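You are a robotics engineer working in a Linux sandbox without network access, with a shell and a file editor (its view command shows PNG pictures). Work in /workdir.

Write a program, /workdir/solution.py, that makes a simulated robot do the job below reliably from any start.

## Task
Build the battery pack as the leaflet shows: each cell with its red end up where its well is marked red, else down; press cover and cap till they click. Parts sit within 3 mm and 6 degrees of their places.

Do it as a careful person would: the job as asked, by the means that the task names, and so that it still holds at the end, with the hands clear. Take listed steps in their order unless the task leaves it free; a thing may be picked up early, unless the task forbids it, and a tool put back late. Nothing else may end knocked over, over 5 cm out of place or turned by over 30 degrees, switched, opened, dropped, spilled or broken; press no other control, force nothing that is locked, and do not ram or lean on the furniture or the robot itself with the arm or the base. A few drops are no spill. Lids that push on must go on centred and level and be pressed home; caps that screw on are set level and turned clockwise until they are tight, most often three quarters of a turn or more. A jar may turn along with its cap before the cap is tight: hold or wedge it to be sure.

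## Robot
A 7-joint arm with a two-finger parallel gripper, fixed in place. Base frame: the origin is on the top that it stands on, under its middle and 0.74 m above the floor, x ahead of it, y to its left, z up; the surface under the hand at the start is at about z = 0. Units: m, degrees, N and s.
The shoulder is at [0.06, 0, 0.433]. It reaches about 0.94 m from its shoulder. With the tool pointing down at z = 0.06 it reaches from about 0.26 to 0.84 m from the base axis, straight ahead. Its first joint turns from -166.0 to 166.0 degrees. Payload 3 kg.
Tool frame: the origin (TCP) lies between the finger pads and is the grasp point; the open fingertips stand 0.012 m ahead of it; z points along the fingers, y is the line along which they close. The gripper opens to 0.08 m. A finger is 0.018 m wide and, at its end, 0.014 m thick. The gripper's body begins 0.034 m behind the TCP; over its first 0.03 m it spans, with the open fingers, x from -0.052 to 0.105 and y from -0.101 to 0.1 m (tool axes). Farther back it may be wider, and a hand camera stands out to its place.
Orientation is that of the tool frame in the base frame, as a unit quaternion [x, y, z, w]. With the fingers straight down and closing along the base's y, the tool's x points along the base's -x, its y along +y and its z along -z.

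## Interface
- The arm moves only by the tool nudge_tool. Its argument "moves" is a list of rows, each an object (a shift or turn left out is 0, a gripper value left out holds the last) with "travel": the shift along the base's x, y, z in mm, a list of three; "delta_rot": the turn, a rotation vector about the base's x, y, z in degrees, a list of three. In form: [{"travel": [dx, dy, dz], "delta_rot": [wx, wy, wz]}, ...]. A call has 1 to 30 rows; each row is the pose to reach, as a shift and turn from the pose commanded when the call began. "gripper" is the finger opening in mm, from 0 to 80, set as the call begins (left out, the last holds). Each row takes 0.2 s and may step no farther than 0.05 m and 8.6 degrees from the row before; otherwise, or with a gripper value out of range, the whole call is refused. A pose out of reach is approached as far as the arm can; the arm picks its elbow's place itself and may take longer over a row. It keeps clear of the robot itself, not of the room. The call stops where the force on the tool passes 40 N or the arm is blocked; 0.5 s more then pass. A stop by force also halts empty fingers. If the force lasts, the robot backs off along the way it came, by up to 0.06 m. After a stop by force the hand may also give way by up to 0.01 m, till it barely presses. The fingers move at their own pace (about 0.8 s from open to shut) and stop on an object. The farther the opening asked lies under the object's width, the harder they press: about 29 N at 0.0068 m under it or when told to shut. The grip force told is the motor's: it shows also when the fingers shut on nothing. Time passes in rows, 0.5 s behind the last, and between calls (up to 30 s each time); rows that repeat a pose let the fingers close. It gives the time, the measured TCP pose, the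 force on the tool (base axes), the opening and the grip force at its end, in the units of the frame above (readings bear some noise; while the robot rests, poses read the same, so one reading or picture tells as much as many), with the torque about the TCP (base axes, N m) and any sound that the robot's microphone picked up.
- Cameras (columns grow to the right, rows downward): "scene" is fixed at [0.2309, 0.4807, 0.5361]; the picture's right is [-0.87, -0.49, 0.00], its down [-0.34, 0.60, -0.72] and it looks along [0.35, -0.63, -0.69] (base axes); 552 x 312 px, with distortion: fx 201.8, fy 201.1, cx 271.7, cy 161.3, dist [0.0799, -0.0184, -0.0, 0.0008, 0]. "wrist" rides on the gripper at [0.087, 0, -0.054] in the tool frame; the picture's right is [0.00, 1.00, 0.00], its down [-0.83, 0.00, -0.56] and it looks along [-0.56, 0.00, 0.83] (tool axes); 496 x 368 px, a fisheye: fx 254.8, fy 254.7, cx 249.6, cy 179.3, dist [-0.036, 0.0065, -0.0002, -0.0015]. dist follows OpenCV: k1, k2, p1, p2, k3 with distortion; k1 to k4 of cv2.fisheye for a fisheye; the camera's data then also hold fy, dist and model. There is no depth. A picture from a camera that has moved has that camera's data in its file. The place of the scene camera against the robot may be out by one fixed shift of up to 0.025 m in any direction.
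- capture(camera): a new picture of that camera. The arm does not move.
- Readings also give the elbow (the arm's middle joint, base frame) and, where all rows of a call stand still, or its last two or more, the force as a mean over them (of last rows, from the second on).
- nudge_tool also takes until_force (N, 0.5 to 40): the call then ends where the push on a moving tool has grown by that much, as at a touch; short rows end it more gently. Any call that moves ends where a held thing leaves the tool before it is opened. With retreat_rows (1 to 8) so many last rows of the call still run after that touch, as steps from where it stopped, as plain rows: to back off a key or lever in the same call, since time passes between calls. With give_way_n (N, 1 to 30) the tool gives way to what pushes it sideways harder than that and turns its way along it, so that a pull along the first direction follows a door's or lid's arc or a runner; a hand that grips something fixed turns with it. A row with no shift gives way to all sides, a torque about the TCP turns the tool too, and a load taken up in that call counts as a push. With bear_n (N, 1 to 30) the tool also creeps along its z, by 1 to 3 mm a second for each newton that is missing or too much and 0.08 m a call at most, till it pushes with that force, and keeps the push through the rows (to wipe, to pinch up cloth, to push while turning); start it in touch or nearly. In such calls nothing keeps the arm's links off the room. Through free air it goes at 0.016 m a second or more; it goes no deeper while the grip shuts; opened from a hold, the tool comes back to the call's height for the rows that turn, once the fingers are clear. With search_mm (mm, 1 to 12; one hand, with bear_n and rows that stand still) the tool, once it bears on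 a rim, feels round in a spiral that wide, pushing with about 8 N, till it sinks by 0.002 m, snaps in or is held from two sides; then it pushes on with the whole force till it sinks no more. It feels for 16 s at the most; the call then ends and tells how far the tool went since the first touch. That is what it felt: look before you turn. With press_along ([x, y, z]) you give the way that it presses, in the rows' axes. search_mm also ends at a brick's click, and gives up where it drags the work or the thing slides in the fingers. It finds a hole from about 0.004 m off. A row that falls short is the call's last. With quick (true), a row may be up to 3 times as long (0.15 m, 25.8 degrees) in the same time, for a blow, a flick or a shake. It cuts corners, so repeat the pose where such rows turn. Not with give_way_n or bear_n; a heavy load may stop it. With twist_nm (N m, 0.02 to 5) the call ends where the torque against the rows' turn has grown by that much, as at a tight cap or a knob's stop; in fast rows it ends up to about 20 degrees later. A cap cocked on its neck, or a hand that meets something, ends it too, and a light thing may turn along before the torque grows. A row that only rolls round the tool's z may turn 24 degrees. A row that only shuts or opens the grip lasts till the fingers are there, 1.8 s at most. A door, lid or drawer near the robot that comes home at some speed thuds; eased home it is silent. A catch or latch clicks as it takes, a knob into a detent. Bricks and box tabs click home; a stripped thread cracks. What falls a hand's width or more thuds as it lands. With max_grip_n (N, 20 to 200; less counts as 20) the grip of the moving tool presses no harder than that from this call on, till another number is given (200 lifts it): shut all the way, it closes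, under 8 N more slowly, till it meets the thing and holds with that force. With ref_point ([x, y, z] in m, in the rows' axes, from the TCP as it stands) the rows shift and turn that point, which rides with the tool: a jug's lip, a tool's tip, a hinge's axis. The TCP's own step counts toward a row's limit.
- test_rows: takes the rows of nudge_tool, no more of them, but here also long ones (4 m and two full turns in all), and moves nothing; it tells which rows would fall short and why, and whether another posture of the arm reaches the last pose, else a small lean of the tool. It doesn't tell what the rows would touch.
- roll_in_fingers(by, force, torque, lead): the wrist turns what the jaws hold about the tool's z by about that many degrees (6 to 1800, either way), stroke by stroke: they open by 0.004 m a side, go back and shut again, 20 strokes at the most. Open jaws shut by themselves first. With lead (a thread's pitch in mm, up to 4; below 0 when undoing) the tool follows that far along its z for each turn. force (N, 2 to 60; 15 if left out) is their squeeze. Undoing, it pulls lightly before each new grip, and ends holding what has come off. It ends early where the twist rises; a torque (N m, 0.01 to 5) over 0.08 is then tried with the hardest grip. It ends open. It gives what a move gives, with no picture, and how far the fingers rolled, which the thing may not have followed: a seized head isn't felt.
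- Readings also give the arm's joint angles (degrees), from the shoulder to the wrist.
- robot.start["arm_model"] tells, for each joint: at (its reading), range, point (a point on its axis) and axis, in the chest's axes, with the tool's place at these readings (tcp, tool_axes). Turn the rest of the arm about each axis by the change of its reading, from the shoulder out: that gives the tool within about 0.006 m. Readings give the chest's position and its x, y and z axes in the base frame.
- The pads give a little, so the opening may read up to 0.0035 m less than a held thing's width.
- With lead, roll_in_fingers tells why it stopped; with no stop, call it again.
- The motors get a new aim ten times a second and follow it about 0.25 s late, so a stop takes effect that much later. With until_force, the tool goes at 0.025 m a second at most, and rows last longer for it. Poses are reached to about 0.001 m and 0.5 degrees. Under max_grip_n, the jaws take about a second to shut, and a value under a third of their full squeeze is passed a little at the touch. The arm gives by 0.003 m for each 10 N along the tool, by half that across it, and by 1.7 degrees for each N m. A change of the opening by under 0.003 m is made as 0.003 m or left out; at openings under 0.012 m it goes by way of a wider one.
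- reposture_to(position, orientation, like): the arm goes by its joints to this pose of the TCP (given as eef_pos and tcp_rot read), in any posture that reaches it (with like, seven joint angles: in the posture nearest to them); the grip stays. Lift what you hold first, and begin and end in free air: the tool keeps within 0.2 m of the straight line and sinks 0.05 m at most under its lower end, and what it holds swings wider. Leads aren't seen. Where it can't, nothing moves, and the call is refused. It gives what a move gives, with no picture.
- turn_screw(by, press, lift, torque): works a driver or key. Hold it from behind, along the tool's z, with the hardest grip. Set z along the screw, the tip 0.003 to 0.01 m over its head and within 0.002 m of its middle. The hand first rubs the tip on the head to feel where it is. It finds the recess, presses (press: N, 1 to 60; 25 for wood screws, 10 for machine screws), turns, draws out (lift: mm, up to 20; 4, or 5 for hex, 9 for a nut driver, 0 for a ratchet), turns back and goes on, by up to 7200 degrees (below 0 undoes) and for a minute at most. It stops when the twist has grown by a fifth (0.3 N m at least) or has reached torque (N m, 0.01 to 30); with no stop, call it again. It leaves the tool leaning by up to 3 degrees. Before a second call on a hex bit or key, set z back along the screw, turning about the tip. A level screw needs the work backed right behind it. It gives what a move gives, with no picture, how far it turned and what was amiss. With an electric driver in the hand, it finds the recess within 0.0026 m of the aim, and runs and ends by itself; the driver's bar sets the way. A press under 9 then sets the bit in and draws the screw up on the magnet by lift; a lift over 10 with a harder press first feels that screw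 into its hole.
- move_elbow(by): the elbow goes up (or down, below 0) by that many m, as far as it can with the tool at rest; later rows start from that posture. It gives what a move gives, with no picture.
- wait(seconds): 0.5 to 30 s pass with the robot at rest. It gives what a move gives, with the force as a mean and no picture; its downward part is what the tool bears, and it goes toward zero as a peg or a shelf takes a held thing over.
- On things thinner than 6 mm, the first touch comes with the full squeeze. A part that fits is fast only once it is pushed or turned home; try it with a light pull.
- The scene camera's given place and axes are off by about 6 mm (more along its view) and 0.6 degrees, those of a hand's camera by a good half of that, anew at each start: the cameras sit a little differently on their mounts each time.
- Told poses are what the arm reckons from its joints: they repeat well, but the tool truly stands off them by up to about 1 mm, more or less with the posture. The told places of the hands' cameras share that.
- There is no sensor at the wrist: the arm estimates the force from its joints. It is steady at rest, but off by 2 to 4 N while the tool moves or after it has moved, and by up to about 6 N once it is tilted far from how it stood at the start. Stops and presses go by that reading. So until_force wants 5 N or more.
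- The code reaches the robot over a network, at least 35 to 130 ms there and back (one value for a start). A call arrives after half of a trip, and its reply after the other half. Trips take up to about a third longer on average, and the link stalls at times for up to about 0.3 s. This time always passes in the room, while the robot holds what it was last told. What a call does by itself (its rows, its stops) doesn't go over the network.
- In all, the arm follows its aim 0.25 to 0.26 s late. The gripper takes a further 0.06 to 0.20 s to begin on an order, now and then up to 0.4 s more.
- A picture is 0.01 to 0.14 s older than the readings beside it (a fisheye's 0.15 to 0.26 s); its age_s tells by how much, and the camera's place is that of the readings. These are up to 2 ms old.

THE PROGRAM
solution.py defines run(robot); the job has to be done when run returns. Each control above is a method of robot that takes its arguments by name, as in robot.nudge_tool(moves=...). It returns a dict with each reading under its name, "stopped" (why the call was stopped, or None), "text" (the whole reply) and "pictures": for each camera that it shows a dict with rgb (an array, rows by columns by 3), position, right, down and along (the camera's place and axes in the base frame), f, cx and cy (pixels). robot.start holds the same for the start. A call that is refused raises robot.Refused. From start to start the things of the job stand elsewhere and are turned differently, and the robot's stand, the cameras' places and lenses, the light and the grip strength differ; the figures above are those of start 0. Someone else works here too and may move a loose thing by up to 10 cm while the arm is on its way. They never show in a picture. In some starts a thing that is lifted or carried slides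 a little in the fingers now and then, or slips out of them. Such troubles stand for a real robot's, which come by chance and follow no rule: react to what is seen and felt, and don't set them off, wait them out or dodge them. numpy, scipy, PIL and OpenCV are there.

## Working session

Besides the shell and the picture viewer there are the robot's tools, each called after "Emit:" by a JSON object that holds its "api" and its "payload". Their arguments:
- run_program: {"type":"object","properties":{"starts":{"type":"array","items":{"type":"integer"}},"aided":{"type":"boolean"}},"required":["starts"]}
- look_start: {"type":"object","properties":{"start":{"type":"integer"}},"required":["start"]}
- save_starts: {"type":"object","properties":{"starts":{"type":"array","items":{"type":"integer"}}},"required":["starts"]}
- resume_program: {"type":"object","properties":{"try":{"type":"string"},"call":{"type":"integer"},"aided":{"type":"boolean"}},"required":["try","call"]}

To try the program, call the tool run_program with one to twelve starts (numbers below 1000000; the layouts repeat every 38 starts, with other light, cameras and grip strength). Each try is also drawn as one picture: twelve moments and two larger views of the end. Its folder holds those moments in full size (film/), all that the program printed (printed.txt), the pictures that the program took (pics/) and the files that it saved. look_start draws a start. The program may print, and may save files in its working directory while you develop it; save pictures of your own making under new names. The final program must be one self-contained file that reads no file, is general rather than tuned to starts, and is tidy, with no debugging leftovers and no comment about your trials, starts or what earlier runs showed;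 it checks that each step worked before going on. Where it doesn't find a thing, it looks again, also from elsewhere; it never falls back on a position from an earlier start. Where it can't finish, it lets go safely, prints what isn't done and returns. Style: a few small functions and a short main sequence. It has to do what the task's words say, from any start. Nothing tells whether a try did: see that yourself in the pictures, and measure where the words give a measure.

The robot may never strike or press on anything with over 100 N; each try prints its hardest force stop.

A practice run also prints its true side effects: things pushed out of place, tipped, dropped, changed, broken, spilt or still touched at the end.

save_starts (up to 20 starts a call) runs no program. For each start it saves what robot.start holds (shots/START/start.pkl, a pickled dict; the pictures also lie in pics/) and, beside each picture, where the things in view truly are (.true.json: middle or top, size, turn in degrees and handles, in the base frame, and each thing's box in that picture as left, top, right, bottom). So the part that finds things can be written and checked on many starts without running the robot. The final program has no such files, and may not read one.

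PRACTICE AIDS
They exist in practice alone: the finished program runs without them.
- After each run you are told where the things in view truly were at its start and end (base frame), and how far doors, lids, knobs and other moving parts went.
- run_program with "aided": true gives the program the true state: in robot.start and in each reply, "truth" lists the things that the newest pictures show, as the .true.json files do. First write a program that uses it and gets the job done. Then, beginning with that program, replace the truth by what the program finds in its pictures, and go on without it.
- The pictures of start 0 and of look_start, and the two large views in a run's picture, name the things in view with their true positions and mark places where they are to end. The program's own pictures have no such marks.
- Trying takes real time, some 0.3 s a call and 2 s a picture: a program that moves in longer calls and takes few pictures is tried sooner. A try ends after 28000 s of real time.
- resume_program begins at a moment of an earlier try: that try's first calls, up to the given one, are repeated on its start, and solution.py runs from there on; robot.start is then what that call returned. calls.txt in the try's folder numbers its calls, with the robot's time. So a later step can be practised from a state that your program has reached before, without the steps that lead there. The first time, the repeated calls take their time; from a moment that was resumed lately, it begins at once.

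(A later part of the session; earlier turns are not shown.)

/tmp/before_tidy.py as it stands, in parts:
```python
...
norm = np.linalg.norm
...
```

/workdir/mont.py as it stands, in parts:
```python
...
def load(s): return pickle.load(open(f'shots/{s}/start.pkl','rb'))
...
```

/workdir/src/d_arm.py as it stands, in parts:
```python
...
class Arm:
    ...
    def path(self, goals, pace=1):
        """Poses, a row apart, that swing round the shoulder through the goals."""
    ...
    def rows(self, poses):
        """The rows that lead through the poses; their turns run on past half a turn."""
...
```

Emit:
{"api": "run_program", "payload": {"starts": [200,201,202,203,204,205,206,207,208,209], "aided": false}}

```text
start 200: the program ran to its end; ended at 346 s after 279 calls; force stops 0; side effects: none; picture: runs/039_start200/film.png
truly, at the start (base frame, m): cell spacer middle [0.337, 0.398, 0.026], turned -97.0 degrees; battery cell middle [0.37, 0.112, 0.022], turned -63.0 degrees; battery cell middle [0.263, 0.242, 0.027], turned 180.0 degrees; battery cell middle [0.284, 0.296, 0.022], turned 155.0 degrees; battery cell middle [0.317, 0.188, 0.027], turned 180.0 degrees; battery cell middle [0.601, 0.243, 0.027], turned -179.0 degrees; battery cell middle [0.692, 0.15, 0.022], turned -58.0 degrees; battery cell middle [0.6, 0.297, 0.027], turned -179.0 degrees; battery cell middle [0.717, 0.386, 0.022], turned -163.0 degrees; link board middle [0.464, 0.402, 0.023], turned -36.0 degrees; battery cover middle [0.524, 0.048, 0.036], turned -169.0 degrees; terminal cap middle [0.243, 0.427, 0.008], turned -53.0 degrees; battery case middle [0.463, 0.25, 0.021], turned 0.0 degrees; cell stand middle [0.29, 0.215, 0.009], turned 0.0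 degrees
truly, at the end (base frame, m): battery cover middle [0.461, 0.249, 0.068], turned 0.0 degrees; terminal cap middle [0.487, 0.25, 0.1], turned -180.0 degrees; battery case middle [0.463, 0.249, 0.021], turned 0.0 degrees; cell stand middle [0.627, 0.27, 0.009], turned 1.0 degrees; cell stand middle [0.29, 0.215, 0.009], turned 0.0 degrees; battery pack leaflet middle [0.46, 0.574, 0.133], turned 0.0 degrees; upper drill shell middle [0.853, 0.27, 0.015], turned 0.0 degrees
The battery pack is built.

start 201: the program ran to its end; ended at 396 s after 312 calls; force stops 0; side effects: none; picture: runs/039_start201/film.png
truly, at the start (base frame, m): cell spacer middle [0.227, 0.383, 0.026], turned 111.0 degrees; battery cell middle [0.302, 0.061, 0.022], turned -29.0 degrees; battery cell middle [0.373, 0.127, 0.027], turned 169.0 degrees; battery cell middle [0.634, 0.406, 0.022], turned 67.0 degrees; battery cell middle [0.415, 0.063, 0.027], turned 169.0 degrees; battery cell middle [0.576, 0.14, 0.027], turned 173.0 degrees; battery cell middle [0.732, 0.246, 0.022], turned 100.0 degrees; battery cell middle [0.582, 0.194, 0.027], turned 173.0 degrees; battery cell middle [0.73, 0.331, 0.022], turned -70.0 degrees; link board middle [0.467, 0.383, 0.023], turned 33.0 degrees; battery cover middle [0.637, 0.307, 0.036], turned 2.0 degrees; terminal cap middle [0.225, 0.261, 0.008], turned 38.0 degrees; cell stand middle [0.394, 0.095, 0.009], turned -11.0 degrees; cell stand middle [0.606, 0.164, 0.009], turned -7.0 degrees; battery case middle [0.463, 0.25, 0.021], turned 0.0 degrees
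truly, at the end (base frame, m): battery cover middle [0.46, 0.249, 0.068], turned 0.0 degrees; terminal cap middle [0.486, 0.249, 0.1], turned 179.0 degrees; battery case middle [0.463, 0.249, 0.021], turned 0.0 degrees; cell stand middle [0.605, 0.164, 0.009], turned -7.0 degrees; cell stand middle [0.394, 0.095, 0.009], turned -12.0 degrees; battery pack leaflet middle [0.46, 0.574, 0.133], turned 0.0 degrees; upper drill shell middle [0.853, 0.271, 0.015], turned 0.0 degrees
Trying again, as the link board is not where it was seen.
The battery pack is built.

start 202: the program ran to its end; ended at 356 s after 295 calls; force stops 0; side effects: none; picture: runs/039_start202/film.png
truly, at the start (base frame, m): cell spacer middle [0.333, 0.324, 0.026], turned -11.0 degrees; battery cell middle [0.276, 0.081, 0.027], turned 152.0 degrees; battery cell middle [0.302, 0.128, 0.027], turned 152.0 degrees; battery cell middle [0.271, 0.236, 0.022], turned -96.0 degrees; battery cell middle [0.324, 0.055, 0.027], turned 152.0 degrees; battery cell middle [0.599, 0.058, 0.027], turned -174.0 degrees; battery cell middle [0.731, 0.213, 0.022], turned 87.0 degrees; battery cell middle [0.594, 0.112, 0.027], turned -174.0 degrees; battery cell middle [0.664, 0.222, 0.022], turned 127.0 degrees; link board middle [0.529, 0.344, 0.023], turned 119.0 degrees; battery cover middle [0.495, 0.064, 0.036], turned -75.0 degrees; terminal cap middle [0.178, 0.336, 0.008], turned -81.0 degrees; battery case middle [0.463, 0.2, 0.021], turned 0.0 degrees; battery pack leaflet middle [0.46, 0.524, 0.133], turned 0.0 degrees; cell stand middle [0.313, 0.092, 0.009], turned -28.0 degrees; cell stand middle [0.623, 0.087, 0.009], turned 6.0 degrees
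truly, at the end (base frame, m): battery cover middle [0.461, 0.199, 0.068], turned 0.0 degrees; terminal cap middle [0.487, 0.199, 0.1], turned 179.0 degrees; battery case middle [0.463, 0.199, 0.021], turned 0.0 degrees; cell stand middle [0.623, 0.087, 0.009], turned 6.0 degrees; cell stand middle [0.312, 0.092, 0.009], turned -28.0 degrees; battery pack leaflet middle [0.46, 0.524, 0.133], turned 0.0 degrees; upper drill shell middle [0.853, 0.22, 0.015], turned 0.0 degrees
The battery pack is built.

start 203: the program ran to its end; ended at 495 s after 358 calls; force stops 0; side effects: none; picture: runs/039_start203/film.png
truly, at the start (base frame, m): cell spacer middle [0.279, 0.079, 0.026], turned 163.0 degrees; battery cell middle [0.127, -0.209, 0.022], turned 87.0 degrees; battery cell middle [0.223, -0.03, 0.027], turned 131.0 degrees; battery cell middle [0.582, -0.183, 0.022], turned 40.0 degrees; battery cell middle [0.218, -0.106, 0.027], turned 131.0 degrees; battery cell middle [0.332, -0.352, 0.027], turned 150.0 degrees; battery cell middle [0.429, -0.466, 0.022], turned -151.0 degrees; battery cell middle [0.359, -0.305, 0.027], turned 150.0 degrees; battery cell middle [0.575, -0.119, 0.022], turned 93.0 degrees; link board middle [0.467, -0.065, 0.023], turned -153.0 degrees; battery cover middle [0.5, -0.276, 0.036], turned 139.0 degrees; terminal cap middle [0.18, -0.171, 0.008], turned -97.0 degrees; battery case middle [0.362, -0.15, 0.021], turned -45.0 degrees; cell stand middle [0.368, -0.342, 0.009], turned -30.0 degrees; cell stand middle [0.22, -0.068, 0.009], turned -49.0 degrees; battery pack leaflet middle [0.569, 0.094, 0.133], turned -44.0 degrees
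truly, at the end (base frame, m): battery cover middle [0.361, -0.149, 0.068], turned -45.0 degrees; terminal cap middle [0.379, -0.168, 0.1], turned -45.0 degrees; battery case middle [0.363, -0.151, 0.021], turned -45.0 degrees; cell stand middle [0.368, -0.342, 0.009], turned -30.0 degrees; cell stand middle [0.22, -0.068, 0.009], turned -49.0 degrees; battery pack leaflet middle [0.569, 0.094, 0.133], turned -44.0 degrees; upper drill shell middle [0.653, -0.412, 0.015], turned -45.0 degrees
Trying again, as the white-up cell is not where it was seen.
Trying again, as the link board is not where it was seen.
Trying again, as the cap is not where it was seen.
The battery pack is built.

start 204: the program ran to its end; ended at 371 s after 309 calls; force stops 0; side effects: none; picture: runs/039_start204/film.png
truly, at the start (base frame, m): cell spacer middle [0.452, 0.091, 0.026], turned -2.0 degrees; battery cell middle [0.275, 0.132, 0.022], turned 47.0 degrees; battery cell middle [0.177, 0.341, 0.027], turned 173.0 degrees; battery cell middle [0.524, 0.303, 0.022], turned 2.0 degrees; battery cell middle [0.224, 0.281, 0.027], turned 173.0 degrees; battery cell middle [0.568, 0.178, 0.027], turned -174.0 degrees; battery cell middle [0.679, 0.141, 0.022], turned 29.0 degrees; battery cell middle [0.562, 0.232, 0.027], turned -174.0 degrees; battery cell middle [0.496, 0.393, 0.022], turned -109.0 degrees; link board middle [0.342, 0.385, 0.023], turned 15.0 degrees; battery cover middle [0.622, 0.378, 0.036], turned 1.0 degrees; terminal cap middle [0.192, 0.415, 0.008], turned 160.0 degrees; battery case middle [0.413, 0.25, 0.021], turned 0.0 degrees; cell stand middle [0.592, 0.208, 0.009], turned 6.0 degrees; cell stand middle [0.2, 0.311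, 0.009], turned -7.0 degrees
truly, at the end (base frame, m): battery cover middle [0.411, 0.249, 0.068], turned 0.0 degrees; terminal cap middle [0.437, 0.249, 0.1], turned 180.0 degrees; battery case middle [0.413, 0.249, 0.021], turned 0.0 degrees; cell stand middle [0.591, 0.208, 0.009], turned 6.0 degrees; cell stand middle [0.2, 0.311, 0.009], turned -7.0 degrees; battery pack leaflet middle [0.414, 0.573, 0.133], turned -2.0 degrees; upper drill shell middle [0.803, 0.27, 0.015], turned 0.0 degrees
The battery pack is built.

start 205: the program ran to its end; ended at 505 s after 368 calls; force stops 0; side effects: none; picture: runs/039_start205/film.png
truly, at the start (base frame, m): cell spacer middle [0.074, 0.313, 0.026], turned -13.0 degrees; battery cell middle [0.21, 0.236, 0.027], turned 175.0 degrees; battery cell middle [0.215, 0.29, 0.027], turned 175.0 degrees; battery cell middle [0.346, 0.34, 0.022], turned 21.0 degrees; battery cell middle [0.264, 0.231, 0.027], turned 175.0 degrees; battery cell middle [0.552, 0.188, 0.027], turned -179.0 degrees; battery cell middle [0.484, 0.083, 0.022], turned 22.0 degrees; battery cell middle [0.552, 0.242, 0.027], turned -179.0 degrees; battery cell middle [0.534, 0.373, 0.022], turned -65.0 degrees; link board middle [0.238, 0.375, 0.023], turned -165.0 degrees; battery cover middle [0.66, 0.383, 0.036], turned 115.0 degrees; terminal cap middle [0.223, 0.126, 0.008], turned -91.0 degrees; cell stand middle [0.579, 0.215, 0.009], turned 1.0 degrees; battery case middle [0.413, 0.25, 0.021], turned 0.0 degrees; upper drill shell middle [0.803, 0.27, 0.015], turned 0.0 degrees; cell stand middle [0.24, 0.261, 0.009], turned -5.0 degrees
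truly, at the end (base frame, m): battery cover middle [0.41, 0.25, 0.068], turned 0.0 degrees; terminal cap middle [0.436, 0.25, 0.1], turned 0.0 degrees; battery case middle [0.412, 0.25, 0.021], turned 0.0 degrees; cell stand middle [0.579, 0.215, 0.009], turned 1.0 degrees; cell stand middle [0.24, 0.261, 0.009], turned -5.0 degrees; battery pack leaflet middle [0.41, 0.574, 0.133], turned 0.0 degrees; upper drill shell middle [0.803, 0.27, 0.015], turned 0.0 degrees
Trying again, as the red-up cell slipped from the fingers.
Trying again, as the red-up cell slipped from the fingers.
Trying again, as the link board is not where it was seen.
The battery pack is built.

start 206: the program ran to its end; ended at 452 s after 330 calls; force stops 0; side effects: none; picture: runs/039_start206/film.png
truly, at the start (base frame, m): cell spacer middle [0.165, 0.372, 0.026], turned 140.0 degrees; battery cell middle [0.397, 0.128, 0.022], turned -154.0 degrees; battery cell middle [0.222, 0.255, 0.027], turned 167.0 degrees; battery cell middle [0.308, 0.403, 0.022], turned -135.0 degrees; battery cell middle [0.262, 0.191, 0.027], turned 167.0 degrees; battery cell middle [0.554, 0.117, 0.027], turned 156.0 degrees; battery cell middle [0.727, 0.113, 0.022], turned -145.0 degrees; battery cell middle [0.576, 0.166, 0.027], turned 156.0 degrees; battery cell middle [0.727, 0.238, 0.022], turned 6.0 degrees; link board middle [0.466, 0.39, 0.023], turned 105.0 degrees; battery cover middle [0.624, 0.373, 0.036], turned -70.0 degrees; terminal cap middle [0.455, 0.127, 0.008], turned 68.0 degrees; battery case middle [0.463, 0.25, 0.021], turned 0.0 degrees; cell stand middle [0.242, 0.223, 0.009], turned -13.0 degrees; cell stand middle [0.589, 0.131, 0.009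], turned -24.0 degrees; battery pack leaflet middle [0.522, 0.568, 0.133], turned -1.0 degrees
truly, at the end (base frame, m): battery cover middle [0.461, 0.249, 0.068], turned 0.0 degrees; terminal cap middle [0.487, 0.249, 0.1], turned -1.0 degrees; battery case middle [0.463, 0.249, 0.021], turned 0.0 degrees; cell stand middle [0.589, 0.131, 0.009], turned -24.0 degrees; cell stand middle [0.242, 0.223, 0.009], turned -13.0 degrees; battery pack leaflet middle [0.522, 0.568, 0.133], turned -1.0 degrees; upper drill shell middle [0.853, 0.27, 0.015], turned 0.0 degrees
Trying again, as the red-up cell slipped from the fingers.
The battery pack is built.

start 207: the program ran to its end; ended at 374 s after 310 calls; force stops 0; side effects: none; picture: runs/039_start207/film.png
truly, at the start (base frame, m): cell spacer middle [0.266, 0.073, 0.026], turned 131.0 degrees; battery cell middle [0.252, -0.205, 0.022], turned -75.0 degrees; battery cell middle [0.311, -0.066, 0.027], turned 141.0 degrees; battery cell middle [0.44, -0.029, 0.022], turned 44.0 degrees; battery cell middle [0.319, -0.142, 0.027], turned 141.0 degrees; battery cell middle [0.512, -0.391, 0.027], turned 157.0 degrees; battery cell middle [0.356, -0.364, 0.022], turned -34.0 degrees; battery cell middle [0.533, -0.341, 0.027], turned 157.0 degrees; battery cell middle [0.692, -0.272, 0.022], turned -47.0 degrees; link board middle [0.284, -0.298, 0.023], turned -171.0 degrees; battery cover middle [0.583, -0.21, 0.036], turned -36.0 degrees; terminal cap middle [0.372, -0.014, 0.008], turned -53.0 degrees; battery pack leaflet middle [0.678, -0.005, 0.133], turned -44.0 degrees; battery case middle [0.433, -0.221, 0.021], turned -45.0 degrees; cell stand middle [0.315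, -0.104, 0.009], turned -39.0 degrees; cell stand middle [0.547, -0.377, 0.009], turned -23.0 degrees
truly, at the end (base frame, m): battery cover middle [0.432, -0.22, 0.068], turned -45.0 degrees; terminal cap middle [0.45, -0.238, 0.1], turned -45.0 degrees; battery case middle [0.433, -0.222, 0.021], turned -45.0 degrees; cell stand middle [0.547, -0.377, 0.009], turned -23.0 degrees; cell stand middle [0.315, -0.104, 0.009], turned -39.0 degrees; battery pack leaflet middle [0.678, -0.005, 0.133], turned -44.0 degrees; upper drill shell middle [0.724, -0.483, 0.015], turned -45.0 degrees
The battery pack is built.

start 208: the program ran to its end; ended at 405 s after 305 calls; force stops 0; side effects: none; picture: runs/039_start208/film.png
truly, at the start (base frame, m): cell spacer middle [0.196, 0.329, 0.026], turned 29.0 degrees; battery cell middle [0.241, -0.001, 0.022], turned 100.0 degrees; battery cell middle [0.167, 0.194, 0.027], turned -160.0 degrees; battery cell middle [0.33, 0.308, 0.022], turned 22.0 degrees; battery cell middle [0.236, 0.162, 0.027], turned -160.0 degrees; battery cell middle [0.554, 0.21, 0.027], turned 175.0 degrees; battery cell middle [0.702, 0.195, 0.022], turned 163.0 degrees; battery cell middle [0.559, 0.264, 0.027], turned 175.0 degrees; battery cell middle [0.619, 0.342, 0.022], turned -3.0 degrees; link board middle [0.453, 0.335, 0.023], turned 134.0 degrees; battery cover middle [0.381, -0.009, 0.036], turned -27.0 degrees; terminal cap middle [0.088, 0.248, 0.008], turned 179.0 degrees; battery pack leaflet middle [0.375, 0.517, 0.133], turned -3.0 degrees; cell stand middle [0.202, 0.178, 0.009], turned 20.0 degrees; battery case middle [0.413, 0.2, 0.021], turned 0.0 degrees
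truly, at the end (base frame, m): battery cover middle [0.411, 0.199, 0.068], turned 0.0 degrees; terminal cap middle [0.437, 0.199, 0.1], turned 179.0 degrees; battery case middle [0.413, 0.199, 0.021], turned 0.0 degrees; cell stand middle [0.583, 0.234, 0.009], turned -5.0 degrees; cell stand middle [0.202, 0.178, 0.009], turned 20.0 degrees; battery pack leaflet middle [0.375, 0.517, 0.133], turned -3.0 degrees; upper drill shell middle [0.803, 0.221, 0.015], turned 0.0 degrees
Trying again, as the spacer is not where it was seen.
The battery pack is built.

start 209: the program ran to its end; ended at 497 s after 421 calls; force stops 0; side effects: none; picture: runs/039_start209/film.png
truly, at the start (base frame, m): cell spacer middle [0.253, 0.355, 0.026], turned -160.0 degrees; battery cell middle [0.213, 0.25, 0.022], turned 79.0 degrees; battery cell middle [0.004, 0.365, 0.027], turned -141.0 degrees; battery cell middle [-0.003, 0.479, 0.022], turned 104.0 degrees; battery cell middle [0.08, 0.358, 0.027], turned -141.0 degrees; battery cell middle [0.358, 0.535, 0.027], turned -128.0 degrees; battery cell middle [0.311, 0.47, 0.022], turned -86.0 degrees; battery cell middle [0.315, 0.568, 0.027], turned -128.0 degrees; battery cell middle [0.196, 0.692, 0.022], turned 165.0 degrees; link board middle [0.133, 0.579, 0.023], turned -129.0 degrees; battery cover middle [0.29, 0.713, 0.036], turned 131.0 degrees; terminal cap middle [-0.09, 0.342, 0.008], turned -80.0 degrees; battery case middle [0.186, 0.468, 0.021], turned 45.0 degrees; cell stand middle [0.353, 0.573, 0.009], turned 52.0 degrees; cell stand middle [0.042, 0.362, 0.009], turned 39.0 degrees
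truly, at the end (base frame, m): battery cover middle [0.185, 0.467, 0.068], turned 45.0 degrees; terminal cap middle [0.203, 0.485, 0.1], turned -135.0 degrees; battery case middle [0.187, 0.469, 0.021], turned 45.0 degrees; cell stand middle [0.352, 0.572, 0.009], turned 52.0 degrees; cell stand middle [0.041, 0.361, 0.009], turned 39.0 degrees; battery pack leaflet middle [-0.072, 0.672, 0.133], turned 43.0 degrees; upper drill shell middle [0.447, 0.759, 0.015], turned 45.0 degrees
Trying again, as the spacer is not where it was seen.
The battery pack is built.
```

```bash
cd /workdir && ls runs/039_start200 runs/039_start200/film; ls runs/039_start200/pics | head -8; ls runs/039_start200/pics | wc -l; tail -30 runs/039_start200/calls.txt | cut -c1-220; cat runs/039_start200/pics/$(ls runs/039_start200/pics | grep json | tail -1)
```

```text
runs/039_start200:
calls.txt
film
film.png
pics
printed.txt
solution.py

runs/039_start200/film:
00_0s.png
01_20s.png
02_64s.png
03_83s.png
04_100s.png
05_120s.png
06_148s.png
07_176s.png
08_210s.png
09_249s.png
10_310s.png
11_346s.png
000_scene.json
000_scene.png
000_wrist.json
000_wrist.png
003_wrist.json
003_wrist.png
007_wrist.json
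007_wrist.png
150
250 310.5 s capture
251 311.8 s nudge_tool
252 314.0 s nudge_tool
253 315.6 s nudge_tool
254 316.8 s nudge_tool
255 316.8 s capture
256 317.2 s test_rows
257 317.3 s test_rows
258 317.4 s test_rows
259 321.0 s nudge_tool
260 321.1 s capture
261 325.6 s nudge_tool
262 325.6 s capture
263 327.3 s nudge_tool
264 329.2 s nudge_tool
265 329.3 s capture
266 329.4 s test_rows
267 334.0 s nudge_tool
268 335.8 s nudge_tool
269 335.9 s capture
270 337.0 s nudge_tool
271 338.0 s nudge_tool
272 338.9 s nudge_tool
273 338.9 s capture
274 340.2 s nudge_tool
275 342.4 s nudge_tool
276 344.0 s nudge_tool
277 345.2 s nudge_tool
278 345.2 s capture
279 346.5 s nudge_tool
{"position": [0.4889, 0.1635, 0.2094], "right": [-0.9999, -0.0151, -0.0019], "down": [-0.0135, 0.8289, 0.5593], "along": [-0.007, 0.5593, -0.829], "f": 254.8, "cx": 249.6, "cy": 179.3, "fy": 254.7, "dist": [-0.036, 0.0065, -0.0002, -0.0015], "model": "fisheye", "age_s": 0.222}
```

View /workdir/runs/039_start205/film.png

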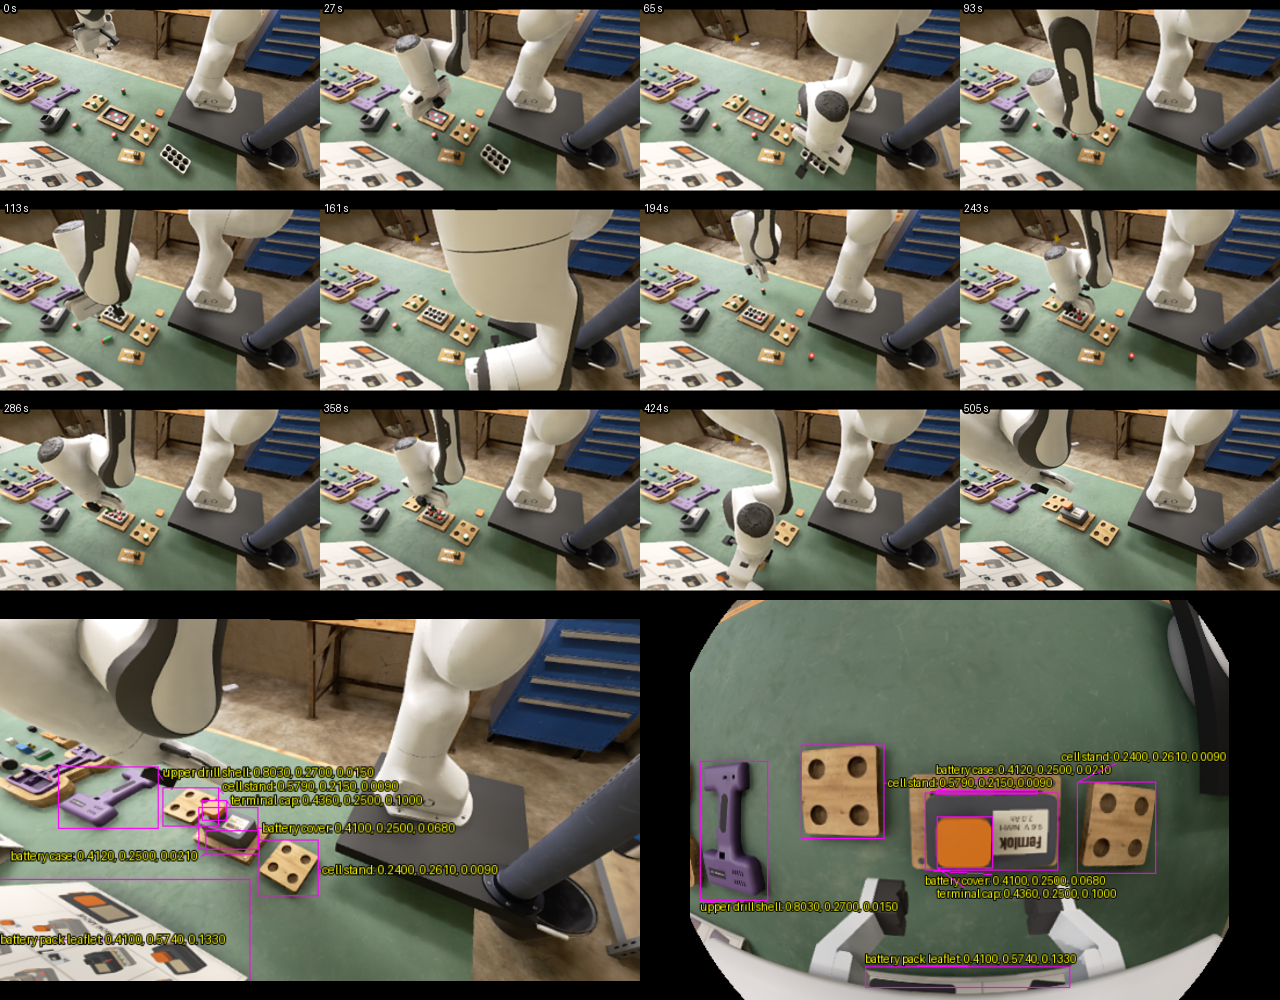

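```bash
cd /workdir && cat > verify.py <<'EOF'
import sys,json,glob,re,os,numpy as np,cv2
# usage: verify.py RUN  start:x:y:yaw ...
run=sys.argv[1]; rows=[]
def flat(path,c,yaw,z,S=1.9):
    j=json.load(open(path[:-4]+'.json')); im=cv2.imread(path)
    u,v=np.meshgrid(np.arange(-68,68,1/S),np.arange(42,-42,-1/S)); a=np.radians(yaw)
    P=np.stack([c[0]+(u*np.cos(a)-v*np.sin(a))/1e3,c[1]+(u*np.sin(a)+v*np.cos(a))/1e3,0*u+z],-1)-j['position']
    Q=P@np.array([j['right'],j['down'],j['along']]).T
    r=np.hypot(Q[...,0],Q[...,1]); t=np.arctan2(r,Q[...,2]); s=t*np.polyval([*j['dist'][3::-1],1],t*t)/r
    uv=(Q[...,:2]*s[...,None]*[j['f'],j['fy']]+[j['cx'],j['cy']]).astype(np.float32)
    return cv2.remap(im,uv,None,cv2.INTER_CUBIC)
for a in sys.argv[2:]:
    st,x,y,yaw=a.split(':'); c=np.array([float(x),float(y)]); yaw=float(yaw); d=f'runs/{run}_start{st}'
    calls={int(l.split()[0]):l.split()[3] for l in open(d+'/calls.txt') if l[0].isdigit()}
    pics=sorted(glob.glob(d+'/pics/*_wrist.png'),key=lambda p:int(os.path.basename(p).split('_')[0]))
    info=[]
    for p in pics:
        n=int(os.path.basename(p).split('_')[0]); j=json.load(open(p[:-4]+'.json'))
        R=np.array([j['right'],j['down'],j['along']]).T
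        Rt=R@np.array([[0,1,0],[-.83,0,-.56],[-.56,0,.83]])
        tcp=np.array(j['position'])-Rt@[0.087,0,-0.054]
        info.append((n,p,tcp))
    near=[(n,p,t) for n,p,t in info if np.linalg.norm(t[:2]-c)<0.06]
    empty=[q for q in near if q[2][2]<0.17][0]
    seated=[q for q in near if q[0]>empty[0]+15 and calls.get(q[0]-1)=='nudge_tool' and calls.get(q[0]-2)=='nudge_tool' and calls.get(q[0]+1)!='nudge_tool' and q[2][2]<0.2]
    k=int(os.environ.get('K'+st,0))
    last=near[-1]
    sel=[(empty,0.0143),(seated[-3-k],0.057),(seated[-2-k],0.0597),(seated[-1],0.071),(last,0.107)]
    ims=[flat(q[1],c,yaw,z) for q,z in sel]
    for im,(q,z) in zip(ims,sel): cv2.putText(im,f'{st}/{q[0]}',(2,12),0,0.42,(0,255,255),1)
    rows.append(np.hstack(ims)); print(st,len(seated))
cv2.imwrite('v/verify.png',np.vstack(rows))
EOF
python verify.py 039 200:0.463:0.25:0 201:0.463:0.25:0 202:0.463:0.2:0 203:0.362:-0.15:-45 204:0.413:0.25:0 205:0.413:0.25:0 206:0.463:0.25:0 207:0.433:-0.221:-45 208:0.413:0.2:0 209:0.186:0.468:45
```

```text
200 5
201 3
202 5
203 5
204 4
205 4
206 4
207 3Traceback (most recent call last):
  File "/workdir/verify.py", line 28, in <module>
    sel=[(empty,0.0143),(seated[-3-k],0.057),(seated[-2-k],0.0597),(seated[-1],0.071),(last,0.107)]
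                         ~~~~~~^^^^^^
IndexError: list index out of range
```

View /workdir/v/verify.png

```text
The path /workdir/v/verify.png does not exist. Please provide a valid path.
```

```bash
cd /workdir && python - <<'EOF'
s=open('verify.py').read()
a=s.index("    seated=[q"); b=s.index("    k=int")
s=s[:a]+"""    ns={q[0] for q in near}
    seated=[q for q,nx in zip(info,info[1:]+[(-1,)]) if q[0] in ns and nx[0] not in ns and q[0]>empty[0]+15 and calls.get(q[0]-1)=='nudge_tool' and calls.get(q[0]-2)=='nudge_tool' and calls.get(q[0]-3)!='test_rows']
"""+s[b:]
s=s.replace("sel=[(empty,0.0143),(seated[-3-k],0.057),(seated[-2-k],0.0597),(seated[-1],0.071),(last,0.107)]","sel=[(empty,0.0143),(seated[-4-k],0.057),(seated[-3-k],0.0597),(seated[-2],0.071),(last,0.107)]")
open('verify.py','w').write(s)
EOF
python verify.py 039 200:0.463:0.25:0 201:0.463:0.25:0 202:0.463:0.2:0 203:0.362:-0.15:-45 204:0.413:0.25:0 205:0.413:0.25:0 206:0.463:0.25:0 207:0.433:-0.221:-45 208:0.413:0.2:0 209:0.186:0.468:45
```

```text
Traceback (most recent call last):
  File "/workdir/verify.py", line 29, in <module>
    sel=[(empty,0.0143),(seated[-4-k],0.057),(seated[-3-k],0.0597),(seated[-2],0.071),(last,0.107)]
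                         ~~~~~~^^^^^^
IndexError: list index out of range
```

View /workdir/v/verify.png

```text
The path /workdir/v/verify.png does not exist. Please provide a valid path.
```

```bash
cd /workdir && sed -i 's/^    k=int/    if os.environ.get("V"): print([(n,calls.get(n),calls.get(n-1),(t*1000).round().tolist()) for n,p,t in info[-22:]])\n    k=int/' verify.py && V=1 python verify.py 039 200:0.463:0.25:0 2>&1 | head -5; head -5 runs/039_start200/calls.txt
```

```text
[(227, 'nudge_tool', 'nudge_tool', [263.0, 242.0, 71.0]), (230, 'nudge_tool', 'nudge_tool', [264.0, 243.0, 49.0]), (233, 'test_rows', 'capture', [501.0, 261.0, 130.0]), (241, 'nudge_tool', 'nudge_tool', [501.0, 262.0, 122.0]), (246, 'capture', 'nudge_tool', [540.0, 393.0, 123.0]), (248, 'nudge_tool', 'nudge_tool', [540.0, 392.0, 65.0]), (251, 'nudge_tool', 'capture', [540.0, 392.0, 43.0]), (255, 'capture', 'nudge_tool', [487.0, 249.0, 129.0]), (259, 'nudge_tool', 'test_rows', [488.0, 249.0, 103.0]), (263, 'nudge_tool', 'capture', [487.0, 248.0, 150.0]), (268, 'nudge_tool', 'nudge_tool', [500.0, 44.0, 148.0]), (271, 'nudge_tool', 'nudge_tool', [500.0, 44.0, 91.0]), (274, 'nudge_tool', 'capture', [500.0, 44.0, 69.0]), (278, 'capture', 'nudge_tool', [487.0, 248.0, 184.0]), (283, None, None, [487.0, 248.0, 108.0]), (288, None, None, [486.0, 248.0, 144.0]), (293, None, None, [243.0, 427.0, 125.0]), (295, None, None, [243.0, 427.0, 40.0]), (299, None, None, [243.0, 427.0, 17.0]), (303, None, None, [487.0, 250.0, 134.0]), (307, None, None, [487.0, 251.0, 116.0]), (313, None, None, [488.0, 251.0, 155.0])]
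Traceback (most recent call last):
  File "/workdir/verify.py", line 30, in <module>
    sel=[(empty,0.0143),(seated[-4-k],0.057),(seated[-3-k],0.0597),(seated[-2],0.071),(last,0.107)]
                         ~~~~~~^^^^^^
1 0.0 s test_rows
2 1.8 s nudge_tool
3 1.9 s capture
4 3.5 s test_rows
5 7.5 s nudge_tool
```

```bash
cd /workdir && python - <<'EOF'
s=open('verify.py').read()
s=s.replace("    for p in pics:\n        n=int(os.path.basename(p).split('_')[0]);","    caps=[n for n,v in calls.items() if v=='capture']; assert len(caps)==len(pics)-1,(len(caps),len(pics))\n    for n,p in zip(caps,pics[1:]):\n       ")
s=s.replace(" and calls.get(q[0]-3)!='test_rows'","")
open('verify.py','w').write(s)
EOF
python verify.py 039 200:0.463:0.25:0 201:0.463:0.25:0 202:0.463:0.2:0 203:0.362:-0.15:-45 204:0.413:0.25:0 205:0.413:0.25:0 206:0.463:0.25:0 207:0.433:-0.221:-45 208:0.413:0.2:0 209:0.186:0.468:45
```

```text
200 12
201 12
202 12
203 12
204 12
205 12
206 12
207 12
208 12
209 12
```

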